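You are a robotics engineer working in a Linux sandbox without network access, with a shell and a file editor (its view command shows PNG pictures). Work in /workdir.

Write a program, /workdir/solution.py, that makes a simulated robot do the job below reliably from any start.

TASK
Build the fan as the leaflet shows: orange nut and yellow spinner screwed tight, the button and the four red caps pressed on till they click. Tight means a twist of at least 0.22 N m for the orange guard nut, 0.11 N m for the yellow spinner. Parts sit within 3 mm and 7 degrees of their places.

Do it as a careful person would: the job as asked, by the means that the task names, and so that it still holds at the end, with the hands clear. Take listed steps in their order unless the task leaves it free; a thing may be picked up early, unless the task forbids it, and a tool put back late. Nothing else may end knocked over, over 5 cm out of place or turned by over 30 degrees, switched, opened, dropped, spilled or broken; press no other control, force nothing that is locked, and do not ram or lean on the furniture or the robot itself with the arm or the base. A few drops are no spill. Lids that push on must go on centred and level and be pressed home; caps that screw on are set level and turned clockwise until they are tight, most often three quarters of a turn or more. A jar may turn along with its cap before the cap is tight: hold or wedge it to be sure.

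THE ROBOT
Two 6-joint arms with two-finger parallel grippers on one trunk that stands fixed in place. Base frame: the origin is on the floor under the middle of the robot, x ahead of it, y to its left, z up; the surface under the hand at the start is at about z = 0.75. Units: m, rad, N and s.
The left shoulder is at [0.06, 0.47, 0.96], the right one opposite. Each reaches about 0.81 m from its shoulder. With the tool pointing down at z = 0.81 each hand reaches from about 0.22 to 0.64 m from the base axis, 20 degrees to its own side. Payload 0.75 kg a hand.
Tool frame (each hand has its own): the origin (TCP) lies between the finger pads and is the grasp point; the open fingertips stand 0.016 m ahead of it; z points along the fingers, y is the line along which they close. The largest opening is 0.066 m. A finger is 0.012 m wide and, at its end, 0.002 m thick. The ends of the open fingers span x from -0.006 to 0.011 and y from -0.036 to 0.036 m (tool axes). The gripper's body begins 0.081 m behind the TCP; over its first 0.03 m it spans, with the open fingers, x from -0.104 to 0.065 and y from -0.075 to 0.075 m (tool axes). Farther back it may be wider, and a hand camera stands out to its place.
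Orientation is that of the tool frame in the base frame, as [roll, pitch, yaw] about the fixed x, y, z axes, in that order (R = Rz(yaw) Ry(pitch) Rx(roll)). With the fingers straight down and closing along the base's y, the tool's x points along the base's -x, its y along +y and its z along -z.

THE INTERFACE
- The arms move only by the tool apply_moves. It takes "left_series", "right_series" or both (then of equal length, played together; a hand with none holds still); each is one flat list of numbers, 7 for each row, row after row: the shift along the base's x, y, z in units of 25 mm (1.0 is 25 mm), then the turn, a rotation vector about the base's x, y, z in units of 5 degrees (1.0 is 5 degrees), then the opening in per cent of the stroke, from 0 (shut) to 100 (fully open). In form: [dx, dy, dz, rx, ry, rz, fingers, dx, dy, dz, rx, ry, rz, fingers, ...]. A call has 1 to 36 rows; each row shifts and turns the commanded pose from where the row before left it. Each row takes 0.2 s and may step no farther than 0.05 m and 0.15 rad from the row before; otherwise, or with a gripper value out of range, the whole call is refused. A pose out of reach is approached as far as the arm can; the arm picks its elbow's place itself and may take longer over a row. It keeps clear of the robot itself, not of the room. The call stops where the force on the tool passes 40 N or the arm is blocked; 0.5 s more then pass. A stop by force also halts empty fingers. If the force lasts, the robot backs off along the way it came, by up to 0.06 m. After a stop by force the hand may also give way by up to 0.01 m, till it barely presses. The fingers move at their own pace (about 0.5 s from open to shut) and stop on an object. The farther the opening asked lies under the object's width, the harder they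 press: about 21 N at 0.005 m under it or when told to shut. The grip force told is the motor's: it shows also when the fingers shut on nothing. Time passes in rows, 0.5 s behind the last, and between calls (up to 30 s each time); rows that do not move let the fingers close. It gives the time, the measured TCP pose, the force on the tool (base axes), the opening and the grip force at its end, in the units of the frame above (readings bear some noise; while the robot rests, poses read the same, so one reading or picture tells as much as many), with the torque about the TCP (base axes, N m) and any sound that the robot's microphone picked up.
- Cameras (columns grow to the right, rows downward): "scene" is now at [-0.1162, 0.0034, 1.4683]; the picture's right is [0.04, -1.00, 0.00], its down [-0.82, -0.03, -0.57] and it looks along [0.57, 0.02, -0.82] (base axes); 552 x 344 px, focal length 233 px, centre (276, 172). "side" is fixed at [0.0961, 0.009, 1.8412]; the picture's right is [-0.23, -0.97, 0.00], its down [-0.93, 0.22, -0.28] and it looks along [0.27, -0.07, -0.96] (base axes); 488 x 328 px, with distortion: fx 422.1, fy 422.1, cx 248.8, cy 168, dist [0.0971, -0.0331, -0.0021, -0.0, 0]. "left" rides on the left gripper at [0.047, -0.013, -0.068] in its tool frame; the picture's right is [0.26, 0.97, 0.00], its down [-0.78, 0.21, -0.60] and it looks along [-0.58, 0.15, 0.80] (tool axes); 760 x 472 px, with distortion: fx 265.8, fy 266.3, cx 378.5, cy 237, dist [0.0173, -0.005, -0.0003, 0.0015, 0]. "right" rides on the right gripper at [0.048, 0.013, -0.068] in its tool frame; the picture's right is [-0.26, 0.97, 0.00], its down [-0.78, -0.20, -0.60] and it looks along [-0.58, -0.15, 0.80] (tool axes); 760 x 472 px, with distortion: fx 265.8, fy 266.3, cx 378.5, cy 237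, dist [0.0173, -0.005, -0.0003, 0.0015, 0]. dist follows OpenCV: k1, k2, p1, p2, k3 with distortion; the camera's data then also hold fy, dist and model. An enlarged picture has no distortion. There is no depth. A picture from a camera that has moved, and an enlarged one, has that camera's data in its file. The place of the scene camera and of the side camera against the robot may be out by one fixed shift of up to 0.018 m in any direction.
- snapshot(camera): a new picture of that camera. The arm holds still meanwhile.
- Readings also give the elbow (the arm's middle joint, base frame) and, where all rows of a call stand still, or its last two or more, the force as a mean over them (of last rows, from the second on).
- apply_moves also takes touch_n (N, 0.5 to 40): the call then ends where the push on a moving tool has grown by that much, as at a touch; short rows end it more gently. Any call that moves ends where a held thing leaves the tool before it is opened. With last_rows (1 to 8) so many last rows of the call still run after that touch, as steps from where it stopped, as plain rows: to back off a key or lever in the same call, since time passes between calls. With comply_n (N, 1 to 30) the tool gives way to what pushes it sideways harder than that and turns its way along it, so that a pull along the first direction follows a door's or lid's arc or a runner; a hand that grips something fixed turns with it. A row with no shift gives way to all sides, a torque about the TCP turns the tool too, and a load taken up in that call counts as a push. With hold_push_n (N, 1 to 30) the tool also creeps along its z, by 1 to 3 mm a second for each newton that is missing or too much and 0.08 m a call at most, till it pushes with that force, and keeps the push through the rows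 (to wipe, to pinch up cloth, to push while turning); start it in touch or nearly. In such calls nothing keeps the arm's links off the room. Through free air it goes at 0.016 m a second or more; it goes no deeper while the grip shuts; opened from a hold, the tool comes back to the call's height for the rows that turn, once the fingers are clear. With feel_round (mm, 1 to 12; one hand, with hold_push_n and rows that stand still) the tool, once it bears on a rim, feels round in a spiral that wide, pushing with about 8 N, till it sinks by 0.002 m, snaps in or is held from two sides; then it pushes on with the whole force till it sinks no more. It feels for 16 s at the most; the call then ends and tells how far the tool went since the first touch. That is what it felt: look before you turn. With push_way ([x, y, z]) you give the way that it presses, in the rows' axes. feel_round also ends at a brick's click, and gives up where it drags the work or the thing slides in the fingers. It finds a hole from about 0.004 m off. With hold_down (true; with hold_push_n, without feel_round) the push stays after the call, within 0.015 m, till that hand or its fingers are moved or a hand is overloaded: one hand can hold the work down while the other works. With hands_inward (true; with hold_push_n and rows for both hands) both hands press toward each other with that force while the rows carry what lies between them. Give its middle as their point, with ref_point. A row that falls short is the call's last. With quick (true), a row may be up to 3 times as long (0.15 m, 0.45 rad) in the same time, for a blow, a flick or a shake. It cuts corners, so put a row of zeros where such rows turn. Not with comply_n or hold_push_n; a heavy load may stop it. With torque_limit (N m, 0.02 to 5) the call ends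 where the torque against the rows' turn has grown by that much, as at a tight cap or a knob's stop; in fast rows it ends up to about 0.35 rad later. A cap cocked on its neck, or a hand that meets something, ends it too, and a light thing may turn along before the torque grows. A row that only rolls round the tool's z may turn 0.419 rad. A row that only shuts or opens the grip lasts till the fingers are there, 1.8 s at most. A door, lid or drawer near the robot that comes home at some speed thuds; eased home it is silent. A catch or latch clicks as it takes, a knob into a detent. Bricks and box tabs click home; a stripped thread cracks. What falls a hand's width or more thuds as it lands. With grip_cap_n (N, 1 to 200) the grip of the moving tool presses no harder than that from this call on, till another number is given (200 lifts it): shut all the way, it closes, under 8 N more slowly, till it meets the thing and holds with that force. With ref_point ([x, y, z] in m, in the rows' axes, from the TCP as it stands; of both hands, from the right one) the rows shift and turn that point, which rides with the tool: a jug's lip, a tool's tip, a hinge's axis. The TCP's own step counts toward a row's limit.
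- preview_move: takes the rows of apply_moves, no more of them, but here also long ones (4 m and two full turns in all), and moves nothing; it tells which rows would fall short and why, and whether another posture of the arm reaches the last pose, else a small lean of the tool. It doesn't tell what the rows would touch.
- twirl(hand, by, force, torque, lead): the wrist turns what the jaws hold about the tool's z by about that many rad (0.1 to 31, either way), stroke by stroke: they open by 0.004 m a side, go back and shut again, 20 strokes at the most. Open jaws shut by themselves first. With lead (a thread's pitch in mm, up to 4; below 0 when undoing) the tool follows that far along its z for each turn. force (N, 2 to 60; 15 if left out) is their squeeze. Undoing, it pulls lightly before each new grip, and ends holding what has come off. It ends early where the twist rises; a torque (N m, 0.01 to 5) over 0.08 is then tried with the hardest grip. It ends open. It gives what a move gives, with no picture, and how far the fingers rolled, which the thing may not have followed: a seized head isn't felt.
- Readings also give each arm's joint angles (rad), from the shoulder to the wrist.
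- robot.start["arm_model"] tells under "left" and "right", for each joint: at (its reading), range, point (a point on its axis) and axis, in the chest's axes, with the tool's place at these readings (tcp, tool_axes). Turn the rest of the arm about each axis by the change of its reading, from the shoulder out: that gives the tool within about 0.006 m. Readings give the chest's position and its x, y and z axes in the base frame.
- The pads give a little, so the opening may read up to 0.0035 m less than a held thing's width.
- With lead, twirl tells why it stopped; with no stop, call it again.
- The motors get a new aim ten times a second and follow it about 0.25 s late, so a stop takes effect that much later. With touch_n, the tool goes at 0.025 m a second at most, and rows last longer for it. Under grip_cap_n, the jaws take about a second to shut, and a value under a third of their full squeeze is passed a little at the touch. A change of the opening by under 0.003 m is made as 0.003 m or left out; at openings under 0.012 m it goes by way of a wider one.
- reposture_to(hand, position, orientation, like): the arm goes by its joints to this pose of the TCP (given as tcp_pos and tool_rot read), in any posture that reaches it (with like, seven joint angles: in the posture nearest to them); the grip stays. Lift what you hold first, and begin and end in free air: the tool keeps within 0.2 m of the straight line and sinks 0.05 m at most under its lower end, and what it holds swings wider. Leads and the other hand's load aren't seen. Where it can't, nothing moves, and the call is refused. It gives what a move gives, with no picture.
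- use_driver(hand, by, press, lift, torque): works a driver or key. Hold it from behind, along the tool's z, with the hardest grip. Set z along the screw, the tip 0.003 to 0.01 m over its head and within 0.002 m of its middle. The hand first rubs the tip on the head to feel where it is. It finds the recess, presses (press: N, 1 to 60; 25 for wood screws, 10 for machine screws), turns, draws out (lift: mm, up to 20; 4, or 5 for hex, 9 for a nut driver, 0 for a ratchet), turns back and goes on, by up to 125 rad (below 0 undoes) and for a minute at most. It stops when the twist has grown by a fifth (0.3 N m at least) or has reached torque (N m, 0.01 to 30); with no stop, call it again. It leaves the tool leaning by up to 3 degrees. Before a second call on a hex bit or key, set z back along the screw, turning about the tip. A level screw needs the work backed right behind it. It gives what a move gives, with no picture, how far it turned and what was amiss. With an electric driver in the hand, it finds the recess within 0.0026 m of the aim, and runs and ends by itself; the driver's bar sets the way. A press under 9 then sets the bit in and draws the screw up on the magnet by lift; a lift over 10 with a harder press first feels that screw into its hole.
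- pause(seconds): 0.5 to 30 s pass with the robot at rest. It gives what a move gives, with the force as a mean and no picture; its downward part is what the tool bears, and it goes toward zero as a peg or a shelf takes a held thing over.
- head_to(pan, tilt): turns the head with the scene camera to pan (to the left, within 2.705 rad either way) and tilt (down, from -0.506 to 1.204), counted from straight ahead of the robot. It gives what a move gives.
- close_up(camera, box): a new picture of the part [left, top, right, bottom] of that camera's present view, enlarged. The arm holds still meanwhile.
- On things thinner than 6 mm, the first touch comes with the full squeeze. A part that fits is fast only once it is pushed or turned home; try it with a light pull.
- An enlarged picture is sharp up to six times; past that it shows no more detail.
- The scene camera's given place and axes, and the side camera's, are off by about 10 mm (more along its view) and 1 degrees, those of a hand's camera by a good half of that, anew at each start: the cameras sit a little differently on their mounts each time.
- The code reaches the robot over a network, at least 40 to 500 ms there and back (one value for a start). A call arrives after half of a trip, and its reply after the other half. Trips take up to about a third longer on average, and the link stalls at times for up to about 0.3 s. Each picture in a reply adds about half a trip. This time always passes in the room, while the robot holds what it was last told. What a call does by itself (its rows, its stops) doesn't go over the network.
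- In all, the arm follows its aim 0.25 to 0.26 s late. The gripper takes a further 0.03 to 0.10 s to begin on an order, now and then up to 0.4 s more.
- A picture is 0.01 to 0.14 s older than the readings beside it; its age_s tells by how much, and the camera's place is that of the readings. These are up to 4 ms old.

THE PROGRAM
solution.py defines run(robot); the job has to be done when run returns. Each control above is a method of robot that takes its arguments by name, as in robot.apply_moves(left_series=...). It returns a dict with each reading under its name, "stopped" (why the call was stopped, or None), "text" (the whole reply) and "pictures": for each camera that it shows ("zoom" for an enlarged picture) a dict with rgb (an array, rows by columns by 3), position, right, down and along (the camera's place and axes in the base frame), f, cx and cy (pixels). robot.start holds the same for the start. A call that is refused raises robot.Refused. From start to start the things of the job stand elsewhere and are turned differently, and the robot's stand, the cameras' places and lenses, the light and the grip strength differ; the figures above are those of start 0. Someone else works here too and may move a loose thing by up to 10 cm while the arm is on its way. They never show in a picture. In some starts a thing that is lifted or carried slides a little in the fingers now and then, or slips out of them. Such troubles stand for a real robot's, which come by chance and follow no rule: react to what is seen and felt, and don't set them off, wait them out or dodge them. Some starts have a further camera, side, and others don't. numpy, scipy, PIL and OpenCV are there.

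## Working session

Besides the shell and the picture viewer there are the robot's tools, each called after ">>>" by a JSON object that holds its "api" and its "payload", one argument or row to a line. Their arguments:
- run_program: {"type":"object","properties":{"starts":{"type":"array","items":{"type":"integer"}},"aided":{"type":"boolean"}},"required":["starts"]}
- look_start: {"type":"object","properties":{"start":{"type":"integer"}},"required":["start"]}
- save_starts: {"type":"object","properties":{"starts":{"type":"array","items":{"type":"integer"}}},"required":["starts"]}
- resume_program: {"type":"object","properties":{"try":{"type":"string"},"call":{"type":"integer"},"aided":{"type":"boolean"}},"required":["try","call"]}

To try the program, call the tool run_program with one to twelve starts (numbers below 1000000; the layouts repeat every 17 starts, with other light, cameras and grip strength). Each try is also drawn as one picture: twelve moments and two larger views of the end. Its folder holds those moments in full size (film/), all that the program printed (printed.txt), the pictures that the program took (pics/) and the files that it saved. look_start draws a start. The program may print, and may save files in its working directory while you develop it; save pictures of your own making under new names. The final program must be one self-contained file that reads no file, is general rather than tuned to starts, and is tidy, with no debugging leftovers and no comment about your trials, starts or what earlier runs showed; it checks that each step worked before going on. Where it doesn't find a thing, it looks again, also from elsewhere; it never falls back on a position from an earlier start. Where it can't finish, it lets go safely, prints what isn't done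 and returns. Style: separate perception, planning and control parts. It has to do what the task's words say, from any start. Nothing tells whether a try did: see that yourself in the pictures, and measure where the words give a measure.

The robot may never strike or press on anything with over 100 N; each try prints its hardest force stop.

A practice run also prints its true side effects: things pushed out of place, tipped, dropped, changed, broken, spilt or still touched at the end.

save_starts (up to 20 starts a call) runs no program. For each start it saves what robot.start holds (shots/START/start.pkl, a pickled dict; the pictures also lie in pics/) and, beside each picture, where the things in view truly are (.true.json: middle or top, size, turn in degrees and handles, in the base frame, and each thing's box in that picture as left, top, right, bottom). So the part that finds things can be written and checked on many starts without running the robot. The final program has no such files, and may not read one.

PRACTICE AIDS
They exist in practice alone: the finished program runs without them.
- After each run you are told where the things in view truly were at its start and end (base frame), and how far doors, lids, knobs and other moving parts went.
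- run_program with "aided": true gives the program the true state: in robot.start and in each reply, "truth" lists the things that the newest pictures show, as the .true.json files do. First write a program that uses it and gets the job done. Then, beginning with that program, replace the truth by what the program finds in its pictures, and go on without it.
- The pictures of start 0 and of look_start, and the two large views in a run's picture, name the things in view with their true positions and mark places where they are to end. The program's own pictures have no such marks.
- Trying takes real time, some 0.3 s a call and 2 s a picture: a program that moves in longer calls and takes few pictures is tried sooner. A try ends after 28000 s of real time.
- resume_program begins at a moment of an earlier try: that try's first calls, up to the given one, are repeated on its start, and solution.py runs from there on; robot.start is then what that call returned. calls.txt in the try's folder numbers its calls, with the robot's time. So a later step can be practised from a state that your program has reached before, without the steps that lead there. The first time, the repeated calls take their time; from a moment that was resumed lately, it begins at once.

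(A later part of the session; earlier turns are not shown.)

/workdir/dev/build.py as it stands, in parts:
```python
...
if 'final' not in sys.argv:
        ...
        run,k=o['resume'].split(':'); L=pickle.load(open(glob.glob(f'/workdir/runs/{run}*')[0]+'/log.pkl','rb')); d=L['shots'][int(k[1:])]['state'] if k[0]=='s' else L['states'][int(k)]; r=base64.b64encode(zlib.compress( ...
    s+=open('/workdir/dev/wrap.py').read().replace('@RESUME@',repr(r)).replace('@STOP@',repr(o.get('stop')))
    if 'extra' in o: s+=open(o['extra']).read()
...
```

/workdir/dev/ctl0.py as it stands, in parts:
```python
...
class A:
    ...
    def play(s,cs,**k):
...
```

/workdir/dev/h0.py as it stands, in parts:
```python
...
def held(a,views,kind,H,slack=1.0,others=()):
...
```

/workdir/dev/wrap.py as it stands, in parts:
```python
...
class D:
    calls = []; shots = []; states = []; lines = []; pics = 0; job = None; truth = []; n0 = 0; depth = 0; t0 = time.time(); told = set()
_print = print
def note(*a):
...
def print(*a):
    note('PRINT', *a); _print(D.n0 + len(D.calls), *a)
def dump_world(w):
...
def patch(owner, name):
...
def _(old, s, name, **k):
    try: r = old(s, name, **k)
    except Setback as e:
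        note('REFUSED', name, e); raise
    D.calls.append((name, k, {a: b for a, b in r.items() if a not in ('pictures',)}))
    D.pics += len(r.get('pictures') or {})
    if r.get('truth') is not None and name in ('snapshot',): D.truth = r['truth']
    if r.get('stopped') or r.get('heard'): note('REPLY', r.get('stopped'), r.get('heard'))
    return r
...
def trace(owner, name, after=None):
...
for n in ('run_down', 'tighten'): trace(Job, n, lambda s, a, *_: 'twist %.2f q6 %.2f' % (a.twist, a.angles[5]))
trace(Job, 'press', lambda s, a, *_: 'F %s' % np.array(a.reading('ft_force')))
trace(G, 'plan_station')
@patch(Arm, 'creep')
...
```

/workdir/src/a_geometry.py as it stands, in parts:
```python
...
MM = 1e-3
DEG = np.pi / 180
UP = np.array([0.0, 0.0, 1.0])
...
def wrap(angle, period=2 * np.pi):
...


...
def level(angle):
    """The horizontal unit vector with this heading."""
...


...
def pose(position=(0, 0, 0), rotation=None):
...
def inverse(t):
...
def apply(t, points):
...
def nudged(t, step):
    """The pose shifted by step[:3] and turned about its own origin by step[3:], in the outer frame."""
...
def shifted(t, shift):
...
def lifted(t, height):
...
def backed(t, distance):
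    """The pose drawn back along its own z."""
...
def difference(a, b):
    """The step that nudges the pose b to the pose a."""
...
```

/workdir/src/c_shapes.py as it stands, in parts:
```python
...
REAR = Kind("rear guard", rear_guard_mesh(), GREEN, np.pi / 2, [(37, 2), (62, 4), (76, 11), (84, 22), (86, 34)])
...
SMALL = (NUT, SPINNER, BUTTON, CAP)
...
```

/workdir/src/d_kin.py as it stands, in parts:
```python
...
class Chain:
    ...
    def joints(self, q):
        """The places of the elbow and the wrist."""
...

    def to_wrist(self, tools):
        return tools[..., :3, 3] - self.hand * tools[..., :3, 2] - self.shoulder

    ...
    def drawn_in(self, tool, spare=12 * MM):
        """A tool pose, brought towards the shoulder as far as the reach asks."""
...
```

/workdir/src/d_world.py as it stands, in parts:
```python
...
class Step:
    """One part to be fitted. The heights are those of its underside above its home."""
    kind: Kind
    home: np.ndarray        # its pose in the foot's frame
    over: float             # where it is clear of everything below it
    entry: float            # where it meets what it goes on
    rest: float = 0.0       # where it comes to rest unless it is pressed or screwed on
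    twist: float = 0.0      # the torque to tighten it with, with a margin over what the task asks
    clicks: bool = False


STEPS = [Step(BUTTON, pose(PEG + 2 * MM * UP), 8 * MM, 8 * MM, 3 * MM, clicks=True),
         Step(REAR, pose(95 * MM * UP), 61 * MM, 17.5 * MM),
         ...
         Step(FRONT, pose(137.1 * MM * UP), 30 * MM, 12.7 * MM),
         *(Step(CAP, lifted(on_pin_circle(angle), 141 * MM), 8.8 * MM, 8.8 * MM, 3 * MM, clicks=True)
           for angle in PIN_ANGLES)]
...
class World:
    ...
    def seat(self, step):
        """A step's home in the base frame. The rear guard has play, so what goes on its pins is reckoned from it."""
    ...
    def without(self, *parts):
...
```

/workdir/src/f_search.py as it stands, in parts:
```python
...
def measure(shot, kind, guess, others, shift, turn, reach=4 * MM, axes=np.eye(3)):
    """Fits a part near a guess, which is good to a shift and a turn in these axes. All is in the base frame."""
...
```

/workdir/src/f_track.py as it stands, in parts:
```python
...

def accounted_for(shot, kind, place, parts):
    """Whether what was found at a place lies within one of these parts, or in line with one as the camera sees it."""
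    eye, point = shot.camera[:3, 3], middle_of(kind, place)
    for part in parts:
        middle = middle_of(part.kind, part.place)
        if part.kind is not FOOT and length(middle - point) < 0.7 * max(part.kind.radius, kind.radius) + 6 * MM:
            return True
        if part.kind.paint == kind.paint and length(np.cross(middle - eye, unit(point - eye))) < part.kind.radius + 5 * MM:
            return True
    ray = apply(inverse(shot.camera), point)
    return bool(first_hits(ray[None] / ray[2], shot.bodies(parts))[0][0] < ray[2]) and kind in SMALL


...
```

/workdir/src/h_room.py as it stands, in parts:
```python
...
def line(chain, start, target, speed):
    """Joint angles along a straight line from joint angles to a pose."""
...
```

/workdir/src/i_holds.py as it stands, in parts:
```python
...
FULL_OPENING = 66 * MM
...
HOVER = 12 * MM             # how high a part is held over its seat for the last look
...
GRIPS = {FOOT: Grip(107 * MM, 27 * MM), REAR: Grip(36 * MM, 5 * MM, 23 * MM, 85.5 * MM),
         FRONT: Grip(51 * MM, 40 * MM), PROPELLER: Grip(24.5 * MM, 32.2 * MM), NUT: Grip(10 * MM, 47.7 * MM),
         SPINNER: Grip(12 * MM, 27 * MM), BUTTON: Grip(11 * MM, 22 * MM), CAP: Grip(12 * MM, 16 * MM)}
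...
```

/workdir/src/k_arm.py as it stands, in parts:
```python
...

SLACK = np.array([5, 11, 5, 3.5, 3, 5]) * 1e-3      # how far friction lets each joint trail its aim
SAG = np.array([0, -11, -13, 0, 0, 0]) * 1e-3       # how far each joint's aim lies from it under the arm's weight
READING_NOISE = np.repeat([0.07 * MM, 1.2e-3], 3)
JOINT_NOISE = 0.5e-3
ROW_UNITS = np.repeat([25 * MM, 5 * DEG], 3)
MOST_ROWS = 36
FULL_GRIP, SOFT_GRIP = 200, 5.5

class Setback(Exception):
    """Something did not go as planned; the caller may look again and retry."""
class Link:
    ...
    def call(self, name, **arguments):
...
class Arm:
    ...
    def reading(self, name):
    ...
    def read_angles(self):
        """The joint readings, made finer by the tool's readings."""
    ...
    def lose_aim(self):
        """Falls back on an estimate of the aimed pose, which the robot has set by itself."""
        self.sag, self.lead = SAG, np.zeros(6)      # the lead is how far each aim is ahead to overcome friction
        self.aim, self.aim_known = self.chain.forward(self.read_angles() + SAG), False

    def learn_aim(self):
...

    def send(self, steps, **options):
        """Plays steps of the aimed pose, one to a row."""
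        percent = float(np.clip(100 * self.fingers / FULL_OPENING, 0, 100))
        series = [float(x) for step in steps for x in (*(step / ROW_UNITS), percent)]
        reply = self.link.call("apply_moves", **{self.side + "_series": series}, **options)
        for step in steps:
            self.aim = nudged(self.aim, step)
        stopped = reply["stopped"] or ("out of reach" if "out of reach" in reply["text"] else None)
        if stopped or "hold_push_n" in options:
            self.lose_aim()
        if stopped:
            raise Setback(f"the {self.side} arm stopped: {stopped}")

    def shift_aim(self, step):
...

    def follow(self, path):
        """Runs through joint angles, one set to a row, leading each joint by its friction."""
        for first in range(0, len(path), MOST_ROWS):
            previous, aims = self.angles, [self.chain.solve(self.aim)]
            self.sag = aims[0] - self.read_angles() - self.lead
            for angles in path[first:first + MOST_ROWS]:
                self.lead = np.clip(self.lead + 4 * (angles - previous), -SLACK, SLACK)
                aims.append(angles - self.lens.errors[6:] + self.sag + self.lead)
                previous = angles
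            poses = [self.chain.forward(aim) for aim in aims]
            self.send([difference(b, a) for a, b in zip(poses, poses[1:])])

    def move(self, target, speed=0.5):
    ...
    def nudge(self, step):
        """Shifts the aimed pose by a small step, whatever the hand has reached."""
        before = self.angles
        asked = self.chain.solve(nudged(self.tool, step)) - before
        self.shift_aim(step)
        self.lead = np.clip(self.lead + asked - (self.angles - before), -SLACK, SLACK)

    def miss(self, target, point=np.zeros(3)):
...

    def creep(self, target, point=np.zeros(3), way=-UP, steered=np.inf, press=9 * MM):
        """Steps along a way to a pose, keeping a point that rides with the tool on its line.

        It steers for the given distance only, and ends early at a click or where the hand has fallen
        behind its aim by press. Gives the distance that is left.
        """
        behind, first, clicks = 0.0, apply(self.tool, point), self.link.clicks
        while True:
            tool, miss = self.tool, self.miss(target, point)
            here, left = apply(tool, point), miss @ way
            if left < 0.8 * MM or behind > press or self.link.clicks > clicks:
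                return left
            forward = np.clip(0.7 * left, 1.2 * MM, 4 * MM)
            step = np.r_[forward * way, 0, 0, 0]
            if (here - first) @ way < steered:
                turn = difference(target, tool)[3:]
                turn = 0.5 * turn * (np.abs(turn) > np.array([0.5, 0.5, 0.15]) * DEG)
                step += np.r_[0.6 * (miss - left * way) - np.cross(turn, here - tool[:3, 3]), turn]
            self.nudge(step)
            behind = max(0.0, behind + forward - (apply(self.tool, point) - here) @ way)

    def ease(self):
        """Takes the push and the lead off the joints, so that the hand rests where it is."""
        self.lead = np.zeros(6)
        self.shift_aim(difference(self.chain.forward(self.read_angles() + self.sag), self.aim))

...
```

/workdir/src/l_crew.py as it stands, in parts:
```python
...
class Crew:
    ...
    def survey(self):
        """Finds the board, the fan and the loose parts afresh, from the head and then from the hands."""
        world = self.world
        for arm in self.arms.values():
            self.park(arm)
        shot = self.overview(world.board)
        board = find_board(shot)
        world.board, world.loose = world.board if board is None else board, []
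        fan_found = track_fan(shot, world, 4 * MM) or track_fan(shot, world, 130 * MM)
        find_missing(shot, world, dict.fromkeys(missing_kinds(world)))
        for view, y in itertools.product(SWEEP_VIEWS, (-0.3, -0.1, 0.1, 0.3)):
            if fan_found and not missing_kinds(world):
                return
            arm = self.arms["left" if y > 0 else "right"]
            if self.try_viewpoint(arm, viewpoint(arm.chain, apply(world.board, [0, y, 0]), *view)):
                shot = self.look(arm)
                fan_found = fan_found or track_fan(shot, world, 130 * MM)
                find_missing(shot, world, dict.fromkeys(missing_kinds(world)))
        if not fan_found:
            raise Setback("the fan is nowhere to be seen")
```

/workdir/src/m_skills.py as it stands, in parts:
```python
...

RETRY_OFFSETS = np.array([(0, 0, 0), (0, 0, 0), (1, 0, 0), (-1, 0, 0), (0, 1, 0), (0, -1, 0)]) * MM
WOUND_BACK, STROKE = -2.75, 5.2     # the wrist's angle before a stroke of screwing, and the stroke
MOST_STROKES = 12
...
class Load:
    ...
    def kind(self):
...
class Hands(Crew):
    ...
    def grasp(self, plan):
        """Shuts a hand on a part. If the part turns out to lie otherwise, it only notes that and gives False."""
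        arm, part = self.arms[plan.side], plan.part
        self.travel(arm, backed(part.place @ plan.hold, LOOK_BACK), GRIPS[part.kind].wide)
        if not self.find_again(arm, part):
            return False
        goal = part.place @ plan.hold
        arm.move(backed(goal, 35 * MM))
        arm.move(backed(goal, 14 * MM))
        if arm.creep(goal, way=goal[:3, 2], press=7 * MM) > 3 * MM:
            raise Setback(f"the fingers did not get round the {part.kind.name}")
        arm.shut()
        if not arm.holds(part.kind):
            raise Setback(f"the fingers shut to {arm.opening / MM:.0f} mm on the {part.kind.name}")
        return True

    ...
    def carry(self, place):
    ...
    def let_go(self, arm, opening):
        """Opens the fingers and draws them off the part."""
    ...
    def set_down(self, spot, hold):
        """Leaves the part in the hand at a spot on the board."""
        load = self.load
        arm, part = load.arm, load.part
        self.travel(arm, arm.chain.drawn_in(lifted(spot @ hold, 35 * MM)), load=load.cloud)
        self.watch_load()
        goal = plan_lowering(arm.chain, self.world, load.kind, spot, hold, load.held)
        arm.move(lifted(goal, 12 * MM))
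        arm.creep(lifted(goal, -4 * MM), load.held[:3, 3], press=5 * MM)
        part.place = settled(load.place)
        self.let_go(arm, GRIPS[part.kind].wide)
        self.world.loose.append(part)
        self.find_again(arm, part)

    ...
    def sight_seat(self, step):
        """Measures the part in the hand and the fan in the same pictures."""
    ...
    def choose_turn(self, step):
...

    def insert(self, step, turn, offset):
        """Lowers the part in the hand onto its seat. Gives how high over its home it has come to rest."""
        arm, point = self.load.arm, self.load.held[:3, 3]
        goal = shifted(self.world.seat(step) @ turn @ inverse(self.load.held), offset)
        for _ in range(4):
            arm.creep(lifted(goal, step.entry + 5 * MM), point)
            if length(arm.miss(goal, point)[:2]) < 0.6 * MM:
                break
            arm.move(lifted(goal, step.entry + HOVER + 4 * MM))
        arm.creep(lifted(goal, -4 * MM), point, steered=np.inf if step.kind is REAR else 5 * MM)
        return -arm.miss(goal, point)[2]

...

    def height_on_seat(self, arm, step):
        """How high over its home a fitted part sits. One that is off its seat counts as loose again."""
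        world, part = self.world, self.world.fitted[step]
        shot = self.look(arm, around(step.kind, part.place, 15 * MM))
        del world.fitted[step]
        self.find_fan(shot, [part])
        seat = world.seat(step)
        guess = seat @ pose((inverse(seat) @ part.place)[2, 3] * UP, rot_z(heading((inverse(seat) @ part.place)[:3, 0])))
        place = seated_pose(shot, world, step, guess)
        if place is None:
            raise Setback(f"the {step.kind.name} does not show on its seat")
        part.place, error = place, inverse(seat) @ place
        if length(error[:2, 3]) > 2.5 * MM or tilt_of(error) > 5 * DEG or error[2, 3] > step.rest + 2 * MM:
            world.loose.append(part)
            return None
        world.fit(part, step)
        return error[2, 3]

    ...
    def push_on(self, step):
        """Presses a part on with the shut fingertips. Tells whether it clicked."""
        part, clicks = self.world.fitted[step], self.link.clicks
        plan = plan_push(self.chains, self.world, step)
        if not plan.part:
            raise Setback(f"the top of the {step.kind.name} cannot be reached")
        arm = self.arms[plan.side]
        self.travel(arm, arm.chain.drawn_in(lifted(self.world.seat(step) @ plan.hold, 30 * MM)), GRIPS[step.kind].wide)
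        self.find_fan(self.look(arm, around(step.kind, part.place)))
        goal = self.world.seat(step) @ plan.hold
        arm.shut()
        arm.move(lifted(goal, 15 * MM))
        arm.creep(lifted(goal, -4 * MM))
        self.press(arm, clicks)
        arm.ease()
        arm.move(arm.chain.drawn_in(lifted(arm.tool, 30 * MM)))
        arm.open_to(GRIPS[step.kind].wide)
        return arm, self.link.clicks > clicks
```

View /workdir/tmp/m.png

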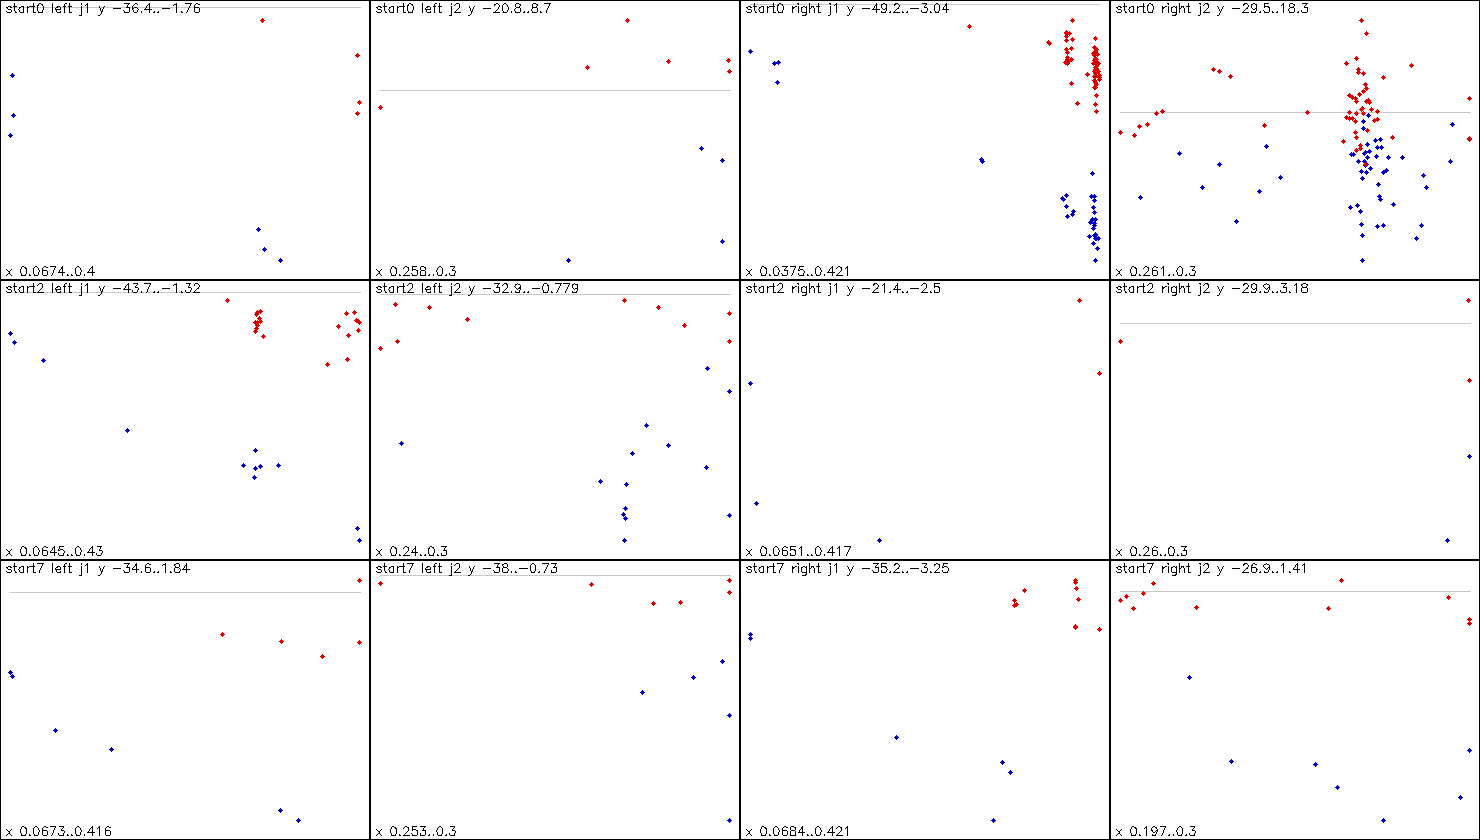

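```bash
cd /workdir; python - <<'E'
s=open('src/k_arm.py').read()
s=s.replace('''SLACK = np.array([5, 11, 5, 3.5, 3, 5]) * 1e-3      # how far friction lets each joint trail its aim
SAG = np.array([0, -11, -13, 0, 0, 0]) * 1e-3       # how far each joint's aim lies from it under the arm's weight
''','')
s=s.replace('''        self.sag, self.lead = SAG, np.zeros(6)      # the lead is how far each aim is ahead to overcome friction
        self.aim, self.aim_known = self.chain.forward(self.read_angles() + SAG), False
''','''        self.lead = np.zeros(6)         # how far each joint's aim is ahead to overcome friction
        self.sag = self.chain.sag(self.angles)
        self.aim, self.aim_known = self.chain.forward(self.read_angles() + self.sag), False
''')
s=s.replace('''    def send(self, steps, **options):
        """Plays steps of the aimed pose, one to a row."""
        percent = float(np.clip(100 * self.fingers / FULL_OPENING, 0, 100))
        series = [float(x) for step in steps for x in (*(step / ROW_UNITS), percent)]
        reply = self.link.call("apply_moves", **{self.side + "_series": series}, **options)
        for step in steps:
            self.aim = nudged(self.aim, step)
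        stopped = reply["stopped"] or ("out of reach" if "out of reach" in reply["text"] else None)
        if stopped or "hold_push_n" in options:
            self.lose_aim()
        if stopped:
            raise Setback(f"the {self.side} arm stopped: {stopped}")
''','''    def play(self, steps, **options):
        percent = float(np.clip(100 * self.fingers / FULL_OPENING, 0, 100))
        series = [float(x) for step in steps for x in (*(step / ROW_UNITS), percent)]
        return self.link.call("apply_moves", **{self.side + "_series": series}, **options)

    def send(self, steps, **options):
        """Plays steps of the aimed pose, one to a row."""
        reply = self.play(steps, **options)
        for step in steps:
            self.aim = nudged(self.aim, step)
        stopped = reply["stopped"] or ("out of reach" if "out of reach" in reply["text"] else None)
        if stopped:
            self.lose_aim()
            raise Setback(f"the {self.side} arm stopped: {stopped}")

    def push(self, force, seconds=1.6, **options):
        """Goes straight down until the hand bears on something with a force."""
        self.play([np.zeros(6)] * round(seconds / ROW_TIME), hold_push_n=force, push_way=(-UP).tolist(), **options)
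        self.lose_aim()

    def feel_in(self, force, radius=4 * MM):
        """Goes down onto a rim, feels round for the way in and then pushes on with a force."""
        self.push(force, 2 * ROW_TIME, feel_round=radius / MM)
''')
s=s.replace('''MOST_ROWS = 36
''','''ROW_TIME, MOST_ROWS = 0.2, 36
''')
s=s.replace('''                self.lead = np.clip(self.lead + 4 * (angles - previous), -SLACK, SLACK)
''','''                self.take_up(4 * (angles - previous), angles)
                self.sag = self.sag + self.chain.sag(angles) - self.chain.sag(previous)
''')
s=s.replace('''    def follow(self, path):''','''    def take_up(self, change, angles):
        slack = self.chain.slack(angles)
        self.lead = np.clip(self.lead + change, -slack, slack)

    def follow(self, path):''')
s=s.replace('''        self.lead = np.clip(self.lead + asked - (self.angles - before), -SLACK, SLACK)
''','''        self.take_up(asked - (self.angles - before), before)
''')
old=s[s.index('    def creep('):s.index('    def ease(')]
s=s.replace(old,'''    def creep(self, target, point=np.zeros(3), way=-UP, press=10 * MM):
        """Steps along a way to a pose, keeping a point that rides with the tool on its line.

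        It ends early where the hand has fallen behind its aim by press. Gives the distance that is left.
        """
        behind = 0.0
        while True:
            tool, miss = self.tool, self.miss(target, point)
            here, left = apply(tool, point), miss @ way
            if left < 0.8 * MM or behind > press:
                return left
            forward = np.clip(0.6 * left, 1.2 * MM, 4 * MM)
            turn = difference(target, tool)[3:]
            turn = 0.5 * turn * (np.abs(turn) > np.array([0.5, 0.5, 0.15]) * DEG)
            self.nudge(np.r_[forward * way + 0.6 * (miss - left * way) - np.cross(turn, here - tool[:3, 3]), turn])
            behind = max(0.0, behind + forward - (apply(self.tool, point) - here) @ way)

    def approach(self, target, point=np.zeros(3), way=-UP):
        """Comes to a pose along a way, the last part of it in small steps. Gives the distance that is left."""
        for distance in (36 * MM, 12 * MM):
            if self.miss(target, point) @ way > distance + 6 * MM:
                self.move(shifted(target, -distance * way))
        return self.creep(target, point, way)

''')
open('src/k_arm.py','w').write(s)

s=open('src/d_kin.py').read()
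s=s.replace('''    def to_wrist(self, tools):''','''    def lever(self, q):
        """How far out from the shoulder the arm's weight hangs."""
        return (np.mean(self.joints(q), 0) - self.shoulder) @ level(q[0])

    def sag(self, q):
        """How far each joint's aim lies from it under the arm's weight."""
        return np.array([0, -58 * self.lever(q), -11, 0, 0, 0]) * 1e-3

    def slack(self, q):
        """How far friction lets each joint trail its aim."""
        return np.array([4.5, 3 + 30 * abs(self.lever(q)), 6, 3.5, 3, 5]) * 1e-3

    def to_wrist(self, tools):''')
open('src/d_kin.py','w').write(s)

s=open('src/d_world.py').read()
s=s.replace('''    twist: float = 0.0      # the torque to tighten it with, with a margin over what the task asks
    clicks: bool = False
''','''    push: float = 4.0       # the force to set it on with
    twist: float = 0.0      # the torque to tighten it with, with a margin over what the task asks
    clicks: bool = False
''').replace("8 * MM, 8 * MM, 3 * MM, clicks=True)","8 * MM, 8 * MM, 3 * MM, 14, clicks=True)").replace("8.8 * MM, 8.8 * MM, 3 * MM, clicks=True)","8.8 * MM, 8.8 * MM, 3 * MM, 10, clicks=True)")
open('src/d_world.py','w').write(s)

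s=open('src/m_skills.py').read()
s=s.replace('''RETRY_OFFSETS = np.array([(0, 0, 0), (0, 0, 0), (1, 0, 0), (-1, 0, 0), (0, 1, 0), (0, -1, 0)]) * MM
''','''SEATING_TRIES = 5
''')
s=s.replace('''        arm.move(backed(goal, 35 * MM))
        arm.move(backed(goal, 14 * MM))
        if arm.creep(goal, way=goal[:3, 2], press=7 * MM) > 3 * MM:''','''        if arm.approach(goal, way=goal[:3, 2]) > 3 * MM:''')
s=s.replace('''        arm.move(lifted(goal, 12 * MM))
        arm.creep(lifted(goal, -4 * MM), load.held[:3, 3], press=5 * MM)
''','''        arm.approach(lifted(goal, 4 * MM), load.held[:3, 3])
        arm.push(2)
''')
old=s[s.index('    def insert('):s.index('    def height_on_seat(')]
s=s.replace(old,'''    def hand_at_seat(self, step, turn):
        return self.world.seat(step) @ turn @ inverse(self.load.held)

    def insert(self, step, turn):
        """Lowers the part in the hand onto its seat. Gives how high over its home it has come to rest."""
        arm, point = self.load.arm, self.load.held[:3, 3]
        arm.approach(lifted(self.hand_at_seat(step, turn), step.entry + HOVER), point)
        self.sight_seat(step)
        goal = self.hand_at_seat(step, turn)
        arm.creep(lifted(goal, step.entry + 2 * MM), point)
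        if step.kind is REAR:
            arm.creep(lifted(goal, -2 * MM), point, press=7 * MM)
        else:
            arm.feel_in(step.push)
        return -arm.miss(goal, point)[2]

    def press(self, arm, step, clicks):
        """Pushes down ever harder until there are more clicks than this."""
        for extra in (2, 6):
            if self.link.clicks == clicks:
                arm.push(step.push + extra, 2.4)

    def bring_home(self, step):
        """Puts the part in the hand on its seat, clicks it on if it clicks, and lets go."""
        load, world = self.load, self.world
        arm, clicks = load.arm, self.link.clicks
        self.carry(lifted(world.seat(step) @ self.choose_turn(step), step.over + HOVER + 22 * MM))
        self.sight_seat(step)
        turn = self.choose_turn(step)
        for _ in range(SEATING_TRIES):
            self.carry(lifted(world.seat(step) @ turn, step.over + HOVER + 22 * MM))
            if self.insert(step, turn) < (step.entry + step.rest) / 2 or self.link.clicks > clicks:
                break
            arm.move(arm.chain.drawn_in(lifted(self.hand_at_seat(step, turn), step.over + HOVER)), 0.3)
        else:
            raise Setback(f"the {step.kind.name} does not go onto its seat")
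        if step.clicks:
            self.press(arm, step, clicks)
        load.part.place = load.place @ inverse(turn)
        self.let_go(arm, GRIPS[step.kind].loose)
        world.fit(load.part, step)
        return self.link.clicks > clicks

''')
s=s.replace('''        arm.move(lifted(goal, 12 * MM))
        if arm.creep(goal, press=7 * MM) > 3 * MM:''','''        if arm.approach(goal) > 3 * MM:''')
s=s.replace('''        arm.move(lifted(goal, 15 * MM))
        arm.creep(lifted(goal, -4 * MM))
        self.press(arm, clicks)
        arm.ease()
''','''        arm.approach(lifted(goal, step.rest + 2 * MM))
        self.press(arm, step, clicks)
''')
open('src/m_skills.py','w').write(s)

s=open('src/l_crew.py').read()
s=s.replace('''        world.board, world.loose = world.board if board is None else board, []
''','''        world.board = world.board if board is None else board
        world.loose = [part for part in world.loose if still_there(shot, world, part)]
''')
open('src/l_crew.py','w').write(s)
s=open('src/f_track.py').read()
s=s.replace('''def accounted_for(''','''def still_there(shot, world, part):
    fit = measure(shot, part.kind, part.place, world.without(part).parts, 1.5 * MM, 1 * DEG, 4 * MM)
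    return fit.share > (0.8 if part.kind in SMALL else 0.55)


def accounted_for(''')
open('src/f_track.py','w').write(s)
s=open('dev/wrap.py').read()
s=s.replace("""trace(Job, 'press', lambda s, a, *_: 'F %s' % np.array(a.reading('ft_force')))
""","""@patch(Arm, 'push')
def _(old, s, *a, **k):
    before = s.tool; old(s, *a, **k); t = s.link.readings['text']; note('push', *a, k, 'moved', difference(s.tool, before) * [1e3, 1e3, 1e3, 57, 57, 57], 'F', np.array(s.reading('ft_force')), re.findall('first touch: (.*)', t))
""").replace("note('REPLY', r.get('stopped'), r.get('heard'))","note('REPLY', re.sub('stopped in row|the commanded pose.*', '', str(r.get('stopped'))), r.get('heard'))")
open('dev/wrap.py','w').write(s)
E
cat src/h_room.py src/j_station.py src/f_search.py | head -420; python dev/build.py
```

```text
# ======================================================================================
# Planning: room for the hand, and routes
# ======================================================================================

AMPLE = 25 * MM             # more room than this is of no further use
FOREARM_RADIUS = 45 * MM
# A finger's sections from the palm to the tip: z, least and greatest x, and thickness.
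FINGER_SECTIONS = np.array([(-81, -24, 26, 52), (-38, -21, 24, 46), (-24, -16, 16.4, 19.7), (16, -3, 9.5, 2.5)]) * MM
# The low and high corners of the camera and of the gripper's body, with y folded to its size.
HAND_BOXES = np.array([[(26, 0, -90), (72, 38, -52)], [(-104, 0, -200), (65, 75, -81)]]) * MM
HAND_CLOUD = np.vstack([cloud_of(finger_mesh(50 * MM), spacing=10 * MM)] + [
    np.stack(np.meshgrid(*np.linspace([low[0], -high[1], low[2]], high, 8).T), -1).reshape(-1, 3)
    for low, high in HAND_BOXES])


def surroundings(board):
    """Points on what stands around the board: the leaflet and the tub behind it, the furniture beside the table."""
    rise, y = np.meshgrid(np.arange(0, 0.28, 0.02), np.arange(-0.6, 0.6, 0.02))
    behind = np.stack([BOARD_HALF[0] + 0.03 + 0.5 * rise, y, rise], -1).reshape(-1, 3)
    rise, x = np.meshgrid(np.arange(0, 0.13, 0.02), np.arange(-0.1, 0.3, 0.02))
    beside = np.stack([x, np.full_like(x, BOARD_HALF[1] + 0.18), rise], -1).reshape(-1, 3)
    return apply(board, np.vstack([behind, beside, beside * [1, -1, 1]]))


class Obstacles:
    """Everything that a hand has to keep clear of."""

    def __init__(self, world, walls=True):
        self.world = world
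        self.tree = cKDTree(np.vstack([world.cloud()] + [surroundings(world.board)] * walls))
        self.high = self.tree.data[self.tree.data[:, 2] > BOARD_TOP + 0.07][::3]

    def hand_room(self, tool, opening):
        """The least distance from the hand to a thing."""
        points = (self.tree.data - tool[:3, 3]) @ tool[:3, :3]
        x, y, z = points[(points[:, 2] < FINGER_SECTIONS[-1, 0] + AMPLE) & (np.abs(points[:, 1]) < 0.11)].T
        y = np.abs(y)
        depth, back, front, thickness = FINGER_SECTIONS.T
        outside = [[np.maximum(np.interp(z, depth, back) - x, x - np.interp(z, depth, front)),
                    np.maximum(opening / 2 - y, y - opening / 2 - np.interp(z, depth, thickness)), z - depth[-1]]]
        outside += [[np.maximum(low[k] - v, v - high[k]) for k, v in enumerate((x, y, z))] for low, high in HAND_BOXES]
        return float(np.sqrt((np.maximum(outside, 0) ** 2).sum(1).min(initial=AMPLE ** 2)))

    def floor_room(self, tool, opening):
        """How high the fingertips, or with a margin the rest of the hand, are above the board or the table."""
        depth, back, front, _ = FINGER_SECTIONS[-1]
        tips = [(x, y, depth) for x in (back, front) for y in (-opening / 2, opening / 2)]
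        corners = [(x, y, high[2]) for low, high in HAND_BOXES for x in (low[0], high[0]) for y in (-high[1], high[1])]
        points = apply(tool, tips + corners)
        return float((points[:, 2] - self.world.floor(points) - np.repeat([0, 5 * MM], [4, 8])).min())

    def forearm_room(self, chain, tool):
        elbow, wrist = chain.joints(chain.solve(tool))
        points, bone = self.high - elbow, wrist - elbow
        aside = points - np.outer(np.clip(points @ bone / (bone @ bone), 0, 1), bone)
        return float(np.linalg.norm(aside, axis=1).min(initial=np.inf) - FOREARM_RADIUS)

    def room(self, chain, tool, opening, load=None):
        """The least room for an arm and for a load, given as points in the tool frame."""
        rooms = [self.hand_room(tool, opening), self.floor_room(tool, opening), self.forearm_room(chain, tool)]
        if load is not None:
            points = apply(tool, load)
            rooms += [self.tree.query(points, distance_upper_bound=AMPLE)[0].min(), points[:, 2].min() - BOARD_TOP]
        return min(rooms)

    def crowding(self, tool, opening, chain=None):
        """A cost for a hand that works at a pose; infinite where it does not fit."""
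        if self.floor_room(tool, opening) < 0.5 * MM or chain and self.forearm_room(chain, tool) < 10 * MM:
            return np.inf
        room = self.hand_room(tool, opening)
        return 3 * shortfall(room, 7 * MM) ** 2 if room > 1 * MM else np.inf


def rows_for(chain, start, end, speed):
    """How many rows a move between joint angles needs at a speed, 1 being the briskest."""
    step, turn = difference(chain.forward(end), chain.forward(start)), np.abs(end - start)
    return int(np.ceil(max(length(step[:3]) / 0.03, turn[:3].max() / 0.06, turn[3:].max() / 0.1,
                           length(step[3:]) / 0.11, 1e-3) / speed))


def line(chain, start, target, speed):
    """Joint angles along a straight line from joint angles to a pose."""
    tool = chain.forward(start)
    step, count = difference(target, tool), rows_for(chain, start, chain.solve(target), speed)
    return [chain.solve(nudged(tool, step * k / count)) for k in range(1, count + 1)]


def arc(chain, start, target, speed):
    """Joint angles that change evenly from joint angles to those of a pose, gently at both ends."""
    end = chain.solve(target)
    count = rows_for(chain, start, end, speed) + 1
    while True:
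        shares = np.interp(np.arange(count + 1), [0, 1, max(count - 1, 1), count], [0, 0.5, count - 1.4, count - 0.9])
        path = start + np.outer(shares / shares[-1], end - start)
        poses = [chain.forward(q) for q in path]
        steps = np.array([difference(a, b) for a, b in zip(poses, poses[1:])])
        if np.linalg.norm(steps[:, 3:], axis=1).max() < 0.125 and np.linalg.norm(steps[:, :3], axis=1).max() < 0.036:
            return list(path[1:])
        count += 2


def plan_route(chain, start, target, obstacles, opening, load=None, speed=1.0):
    """Joint angles from joint angles to a pose, over whatever is in the way; None if there is no way."""
    ends = [chain.forward(start), target]
    end_rooms = [obstacles.room(chain, end, opening, load) - 2 * MM for end in ends]

    def clear(angles):
        tool = chain.forward(angles)
        near_ends = [room + 0.3 * length(tool[:3, 3] - end[:3, 3]) for room, end in zip(end_rooms, ends)]
        return obstacles.room(chain, tool, opening, load) >= min(20 * MM, *near_ends)

    for height in np.arange(min(end[2, 3] for end in ends), 1.16, 0.025):
        first, last = (chain.drawn_in(lifted(end, height - end[2, 3])) if end[2, 3] < height else None for end in ends)
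        path = [start]
        if first is not None:
            path += line(chain, start, first, 0.7 * speed)
            path += path[-1:]
        path += arc(chain, path[-1], target if last is None else last, speed)
        if last is not None:
            path += path[-1:] + line(chain, path[-1], target, 0.7 * speed)
        if all(clear(b) and clear((a + b) / 2) for a, b in zip(path, path[1:])):
            return path[1:]
    return None

# ======================================================================================
# Planning: where to build the fan
# ======================================================================================

EDGE_MARGIN = 68 * MM       # how far inside the board's edge the shaft has to stay
SCREW_LOOK = 25 * MM        # how high over its grip the hand looks at a part that it is going to screw on


def screwing_pose(chain, step, foot_place, wrist=0.0):
    """The tool right over a part on the shaft, its fingertips clear of what the part comes down on."""
    point = apply(foot_place, step.home[:3, 3] + (6.5 * MM + FINGER_SECTIONS[-1, 0]) * UP)
    return pose(point, facing(heading(point - chain.shoulder) - wrist))


def screwing_cost(chain, step, foot_place):
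    tool = screwing_pose(chain, step, foot_place)
    return float(chain.strain(tool) + chain.strain(lifted(tool, SCREW_LOOK)))


def waypoints(start, end, count):
    return [nudged(start, difference(end, start) * share) for share in np.linspace(0, 1, count)]


def stands_at(world, station):
    motion = difference(station, world.foot.place)
    return length(motion[:3]) < 8 * MM and length(motion[3:]) < 5 * DEG


def lane_to(world, station):
    """Points that the foot's sole sweeps on its way to a station."""
    sole = FOOT.cloud[FOOT.cloud[:, 2] < 6 * MM][::8]
    return np.vstack([apply(place, sole) for place in waypoints(world.foot.place, station, 6)])


def in_the_way(world, station):
    if stands_at(world, station):
        return []
    lane = cKDTree(lane_to(world, station)[:, :2])
    return [part for part in world.loose if lane.query(part.place[:2, 3])[0] < part.kind.radius + 15 * MM]


def station_cost(chains, world, station, picks):
    """An estimate of what it costs to do the steps that are left with the foot at a station."""
    steps = world.steps_left
    cost = sum(min(screwing_cost(chain, step, station) for chain in chains.values()) for step in steps if step.twist)
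    blocking, unused = in_the_way(world, station) if np.isfinite(cost) else [], list(world.loose)
    for step in steps:
        if not np.isfinite(cost):
            break
        seats, options = {side: seat_costs_by_way(chain, step, station) for side, chain in chains.items()}, {}
        for part in (part for part in unused if part.kind is step.kind):
            fetcher = min(chains, key=lambda side: length(part.place[:3, 3] - chains[side].shoulder))
            relays = [seats[side].min() + RELAY_COST * (1 + 2 * (side != fetcher) + (part.kind not in SMALL))
                      for side in chains]
            overhung = length((part.place - station)[:2, 3]) < 0.14 + part.kind.radius / 2 and step not in STEPS[:2]
            direct = [] if overhung or part in blocking else [(picks[side, part] + seats[side]).min() for side in chains]
            options[part] = min(relays + direct)
        part = min(options, key=options.get)
        cost += options[part]
        unused.remove(part)
    motion = difference(station, world.foot.place)
    return cost + RELAY_COST * (not stands_at(world, station)) + 6 * length(motion[:3]) + 2 * length(motion[3:])


def likely_stations(chains, world):
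    """Places for the foot that promise well, with the estimates of their costs; its present place comes first."""
    obstacles = Obstacles(World(world.board, Part(FOOT, lifted(world.foot.place, -1.0)), world.loose))
    picks = {(side, part): pick_costs(chain, part.kind, part.place @ holds_of(part.kind)[1], obstacles).min(1)
             for side, chain in chains.items() for part in world.loose}
    here, reach = world.foot.place, BOARD_HALF - EDGE_MARGIN
    grid = np.stack(np.meshgrid(np.linspace(-1, 1, 13), np.linspace(-1, 1, 45), [0]), -1).reshape(-1, 3)
    points = [point for point in apply(world.board, grid * np.r_[reach, 0]) if length(point - here[:3, 3]) < 0.3]
    stations = [pose(point, rot_z(heading(here[:3, 0]) + turn * 18 * DEG)) for point in points for turn in range(-2, 3)]
    costs = [station_cost(chains, world, station, picks) for station in stations]
    likely = [(station_cost(chains, world, here, picks), here)]
    for index in np.argsort(costs):
        if all(length(difference(stations[index], other) * [1, 1, 1, 0, 0, 0.05]) > 35 * MM for _, other in likely[1:]):
            likely.append((costs[index], stations[index]))
    return [(cost, station) for cost, station in likely[:9] if np.isfinite(cost)]


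def handle_of(world):
    """The part by which the fan can be drawn along, if there is one."""
    last = world.fan[-1]
    return world.foot if last.kind in (FOOT, BUTTON, REAR) else last if last.kind in (NUT, SPINNER) else None


def plan_drag(chains, world, station):
    """How to draw the fan to a station, or else as far towards it as one hold allows."""
    handle = handle_of(world)
    kind, (tilts, holds) = handle.kind, holds_of(handle.kind)
    obstacles, here = Obstacles(world), world.foot.place
    tools = handle.place @ holds
    starts = {side: pick_costs(chain, kind, tools, obstacles) + tilt_cost(tilts)[:, None]
              for side, chain in chains.items()}
    for share in (1.0, 0.7, 0.5, 0.3):
        motion, plans = nudged(here, difference(station, here) * share) @ inverse(here), []
        for side, chain in chains.items():
            costs = starts[side] + chain.strain(lifted(motion @ tools, 25 * MM)) + chain.strain(lifted(tools, 25 * MM))
            costs[np.abs(chain.solve(motion @ tools) - chain.solve(tools)).max(-1) > 2] = np.inf
            best = np.unravel_index(np.argmin(costs), costs.shape)
            plans.append(Transfer(costs[best], side, handle, holds[best], motion @ handle.place))
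        if cheapest(plans).part:
            return cheapest(plans)
    return NO_TRANSFER


def plan_clearing(chains, world, station):
    """A relay for a part that is in the foot's way or hard to fit from where it is; none when nothing is left."""
    blocking, lane = in_the_way(world, station), [lane_to(world, station)]
    for part in sorted(world.loose, key=lambda part: part.kind.radius):
        cost = np.inf if part in blocking else Prospect(chains, world, part, station).cost(part.place)
        if cost > RELAY_COST:
            plan = (plan_relay if np.isfinite(cost) else plan_fetching)(chains, world, part, station, lane)
            if plan.cost + 1 < cost:
                return plan
    return NO_TRANSFER


def plan_next(chains, world, station):
    """The next transfer of the job. Parts are laid out before the rear guard goes on and before the fan is moved."""
    step, there = world.steps_left[0], stands_at(world, station)
    parts = [part for part in world.loose if part.kind is step.kind]
    fitting = plan_fitting(chains, world, parts, step)
    if step.kind is BUTTON and fitting.cost < 2.5:
        return fitting
    if step.kind is REAR or not there:
        plan = plan_clearing(chains, world, station)
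        if plan.part:
            return plan
    if not there:
        return NO_TRANSFER if in_the_way(world, station) else plan_drag(chains, world, station)
    return fitting if fitting.part else cheapest(plan_fetching(chains, world, part, station) for part in parts)


def rehearse(chains, world, station, limit):
    """Plans the rest of the job on a copy of the world. Gives its cost, in which steps left undone weigh heavily."""
    world, cost = world.copy(), 0.0
    while world.steps_left and cost < limit:
        plan = plan_next(chains, world, station)
        if not plan.part:
            break
        if plan.step:
            plan.part.place = world.seat(plan.step)
            world.fit(plan.part, plan.step)
        elif plan.part in world.fan:
            world.move_fan(plan.spot @ inverse(plan.part.place))
        else:
            plan.part.place = settled(plan.spot)
        cost += plan.cost if plan.step else RELAY_COST + plan.cost / 2
    return cost + 100 * len(world.steps_left)


def plan_station(chains, world):
    """Where the foot should stand for the rest of the job, which may be where it is."""
    best, least = world.foot.place, np.inf
    for estimate, station in likely_stations(chains, world) if handle_of(world) else []:
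        if estimate + 4 < least:
            cost = rehearse(chains, world, station, min(least, 100))
            if cost < least:
                best, least = station, cost
    return best

# ======================================================================================
# Perception: searching pictures for parts
# ======================================================================================

CELL = 2.5 * MM             # the grid on which pictures are laid out as seen from above


@dataclass
class Shot:
    """Views taken from one place, the finer ones last."""
    views: list
    camera: np.ndarray      # the camera's pose in the base frame
    tool: np.ndarray        # the pose of the hand that carries the camera
    fingers: list           # that hand's (mesh, pose in the camera) bodies

    def colours(self, points):
        """The colours at a two-dimensional array of points, and whether each point is in sight."""
        points = apply(inverse(self.camera), points)
        rgb, seen = np.zeros(points.shape, np.float32), np.zeros(points.shape[:2], bool)
        for view in self.views:
            pixels = view.project(points)
            inside = view.inside(pixels) & (points[..., 2] > 0)
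            rgb[inside], seen = view.colours(pixels)[inside], seen | inside
        if self.fingers:
            rays = np.ones((*points[::3, ::3].shape[:2], 3))
            rays[..., :2] = points[::3, ::3, :2] / np.maximum(points[::3, ::3, 2:], 1e-4)
            hidden = np.isfinite(first_hits(rays.reshape(-1, 3), self.fingers)[0]).reshape(rays.shape[:2])
            seen &= np.kron(hidden, np.ones((3, 3)))[:seen.shape[0], :seen.shape[1]] == 0
        return rgb, seen

    def bodies(self, parts):
        """What may hide a thing: the fingers and these parts."""
        return self.fingers + [(part.kind.mesh, inverse(self.camera) @ part.place) for part in parts]


def level_grid(centre, half, cell=CELL):
    """A level grid of points around a centre; rows run along y and columns along x."""
    x, y = (cell * np.arange(-int(h / cell), int(h / cell) + 1) for h in half)
    return np.stack([*np.meshgrid(x, y), np.zeros((len(y), len(x)))], -1) + centre


def balanced(wanted, unwanted, strictness=1):
    return (wanted / wanted.sum() - strictness * unwanted / unwanted.sum()).astype(np.float32)


@functools.cache
def stencil_of(kind):
    """A part from above as (height, weights) layers: positive on its paint and negative around it."""
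    mesh, middle = kind.mesh, int(kind.radius / CELL) + 6
    top = np.full((2 * middle + 1,) * 2, -1.0, np.float32)
    fine = cv2.resize(top, None, fx=5, fy=5)
    for face in np.argsort(mesh.centres[:, 2]):
        if mesh.normals[face, 2] > 0.3:
            corners = (mesh.points[mesh.faces[face], :2] / CELL + middle) * 5 + 2
            height = mesh.centres[face, 2] if mesh.paints[face] == kind.paint else -1.0
            cv2.fillPoly(fine, [np.round(corners).astype(np.int32)], height)
    top = fine[2::5, 2::5]
    near, far = (cv2.dilate(top, cv2.getStructuringElement(cv2.MORPH_ELLIPSE, (size, size))) for size in (5, 11))
    weights = balanced(top >= 0, (near < 0) & (far >= 0), 2 if kind.paint == DARK else 1)
    heights = np.where(top >= 0, top, far)
    layers = np.where(weights != 0, np.floor(heights / (30 * MM)), -1)
    return [(float(np.median(heights[layers == k])), weights * (layers == k)) for k in np.unique(layers) if k >= 0]


def best_places(shot, stencil, paint, yaws, centre, half, cell=CELL):
    """Where a stencil matches a shot best, as (score, pose) pairs with the best first."""
    border = len(stencil[0][1]) // 2
    grid = level_grid(centre, np.add(half, (border + 0.5) * cell), cell)
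    maps = []
    for height, _ in stencil:
        rgb, seen = shot.colours(grid + height * UP)
        maps.append((likeness(rgb, paint) * seen).astype(np.float32))
    scores = []
    for yaw in yaws:
        turn = cv2.getRotationMatrix2D((border, border), -yaw / DEG, 1)
        scores.append(sum(cv2.matchTemplate(picture, cv2.warpAffine(weights, turn, weights.shape), cv2.TM_CCORR)
                          for picture, (_, weights) in zip(maps, stencil)))
    best, which = np.max(scores, 0), np.argmax(scores, 0)
    rows, columns = np.nonzero((best == cv2.dilate(best, np.ones((7, 7)))) & (best > 0.1))
    found = [(float(best[r, c]), pose(grid[r + border, c + border], rot_z(yaws[which[r, c]])))
             for r, c in zip(rows, columns)]
    return sorted(found, key=lambda pair: -pair[0])


def search(shot, kind, centre, half, yaws=None):
    """The places in a level rectangle where an upright part seems to stand."""
    if yaws is None:
        yaws = np.arange(0, kind.period, 8 * MM / kind.radius) if kind.period else [0.0]
    return best_places(shot, stencil_of(kind), kind.paint, yaws, centre, half)


def find_board(shot):
    """The board's pose: a rectangle with no bare wood in it and bare wood all round it."""
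    cell, band = 5 * MM, 30 * MM
    outside = (np.abs(level_grid(np.zeros(3), [BOARD_HALF[1] + 3 * band] * 2, cell)[..., :2]) - BOARD_HALF).max(-1)
    weights = balanced((outside > 0) & (outside < band), (outside <= 0) & (outside > -band))
    found = best_places(shot, [(0.0, weights)], WOOD, np.arange(-16, 16.5) * DEG, WORK_PLACE, (0.2, 0.3), cell)
    return found[0][1] if found and found[0][0] > 0.3 else None


def white_balance(shot, centre, half, parts=()):
    """The gains that give the bare mat in a level rectangle its true colour."""
    grid = level_grid(centre, half, 2 * CELL)
    rgb, bare = shot.colours(grid)
    for part in parts:
        bare &= np.linalg.norm(grid[..., :2] - part.place[:2, 3], axis=-1) > part.kind.radius + 20 * MM
    return MAT_COLOUR / np.median(rgb[bare], 0) if bare.sum() > 100 else np.ones(3)


def measure(shot, kind, guess, others, shift, turn, reach=4 * MM, axes=np.eye(3)):
    """Fits a part near a guess, which is good to a shift and a turn in these axes. All is in the base frame."""
    to_camera = inverse(shot.camera)
    near = [part for part in others if length((part.place - guess)[:3, 3]) < part.kind.radius + kind.radius + 0.12]
    cover = spread(shift, turn, to_camera[:3, :3] @ axes)
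    return fit_shape(shot.views, kind.mesh, to_camera @ guess, cover, shot.bodies(near), reach).moved(shot.camera)
2674 lines
```

```bash
cd /workdir; python - <<'E'
s=open('dev/wrap.py').read()
s=s.replace("    note('PRINT', *a); _print(","    D.setbacks += 'Setback' in str(a[0]); note('PRINT', *a); _print(").replace("told = set()","setbacks = 0")
open('dev/wrap.py','w').write(s)
E
python dev/build.py 'stop=D.setbacks>=3'
```

```text
2674 lines
```

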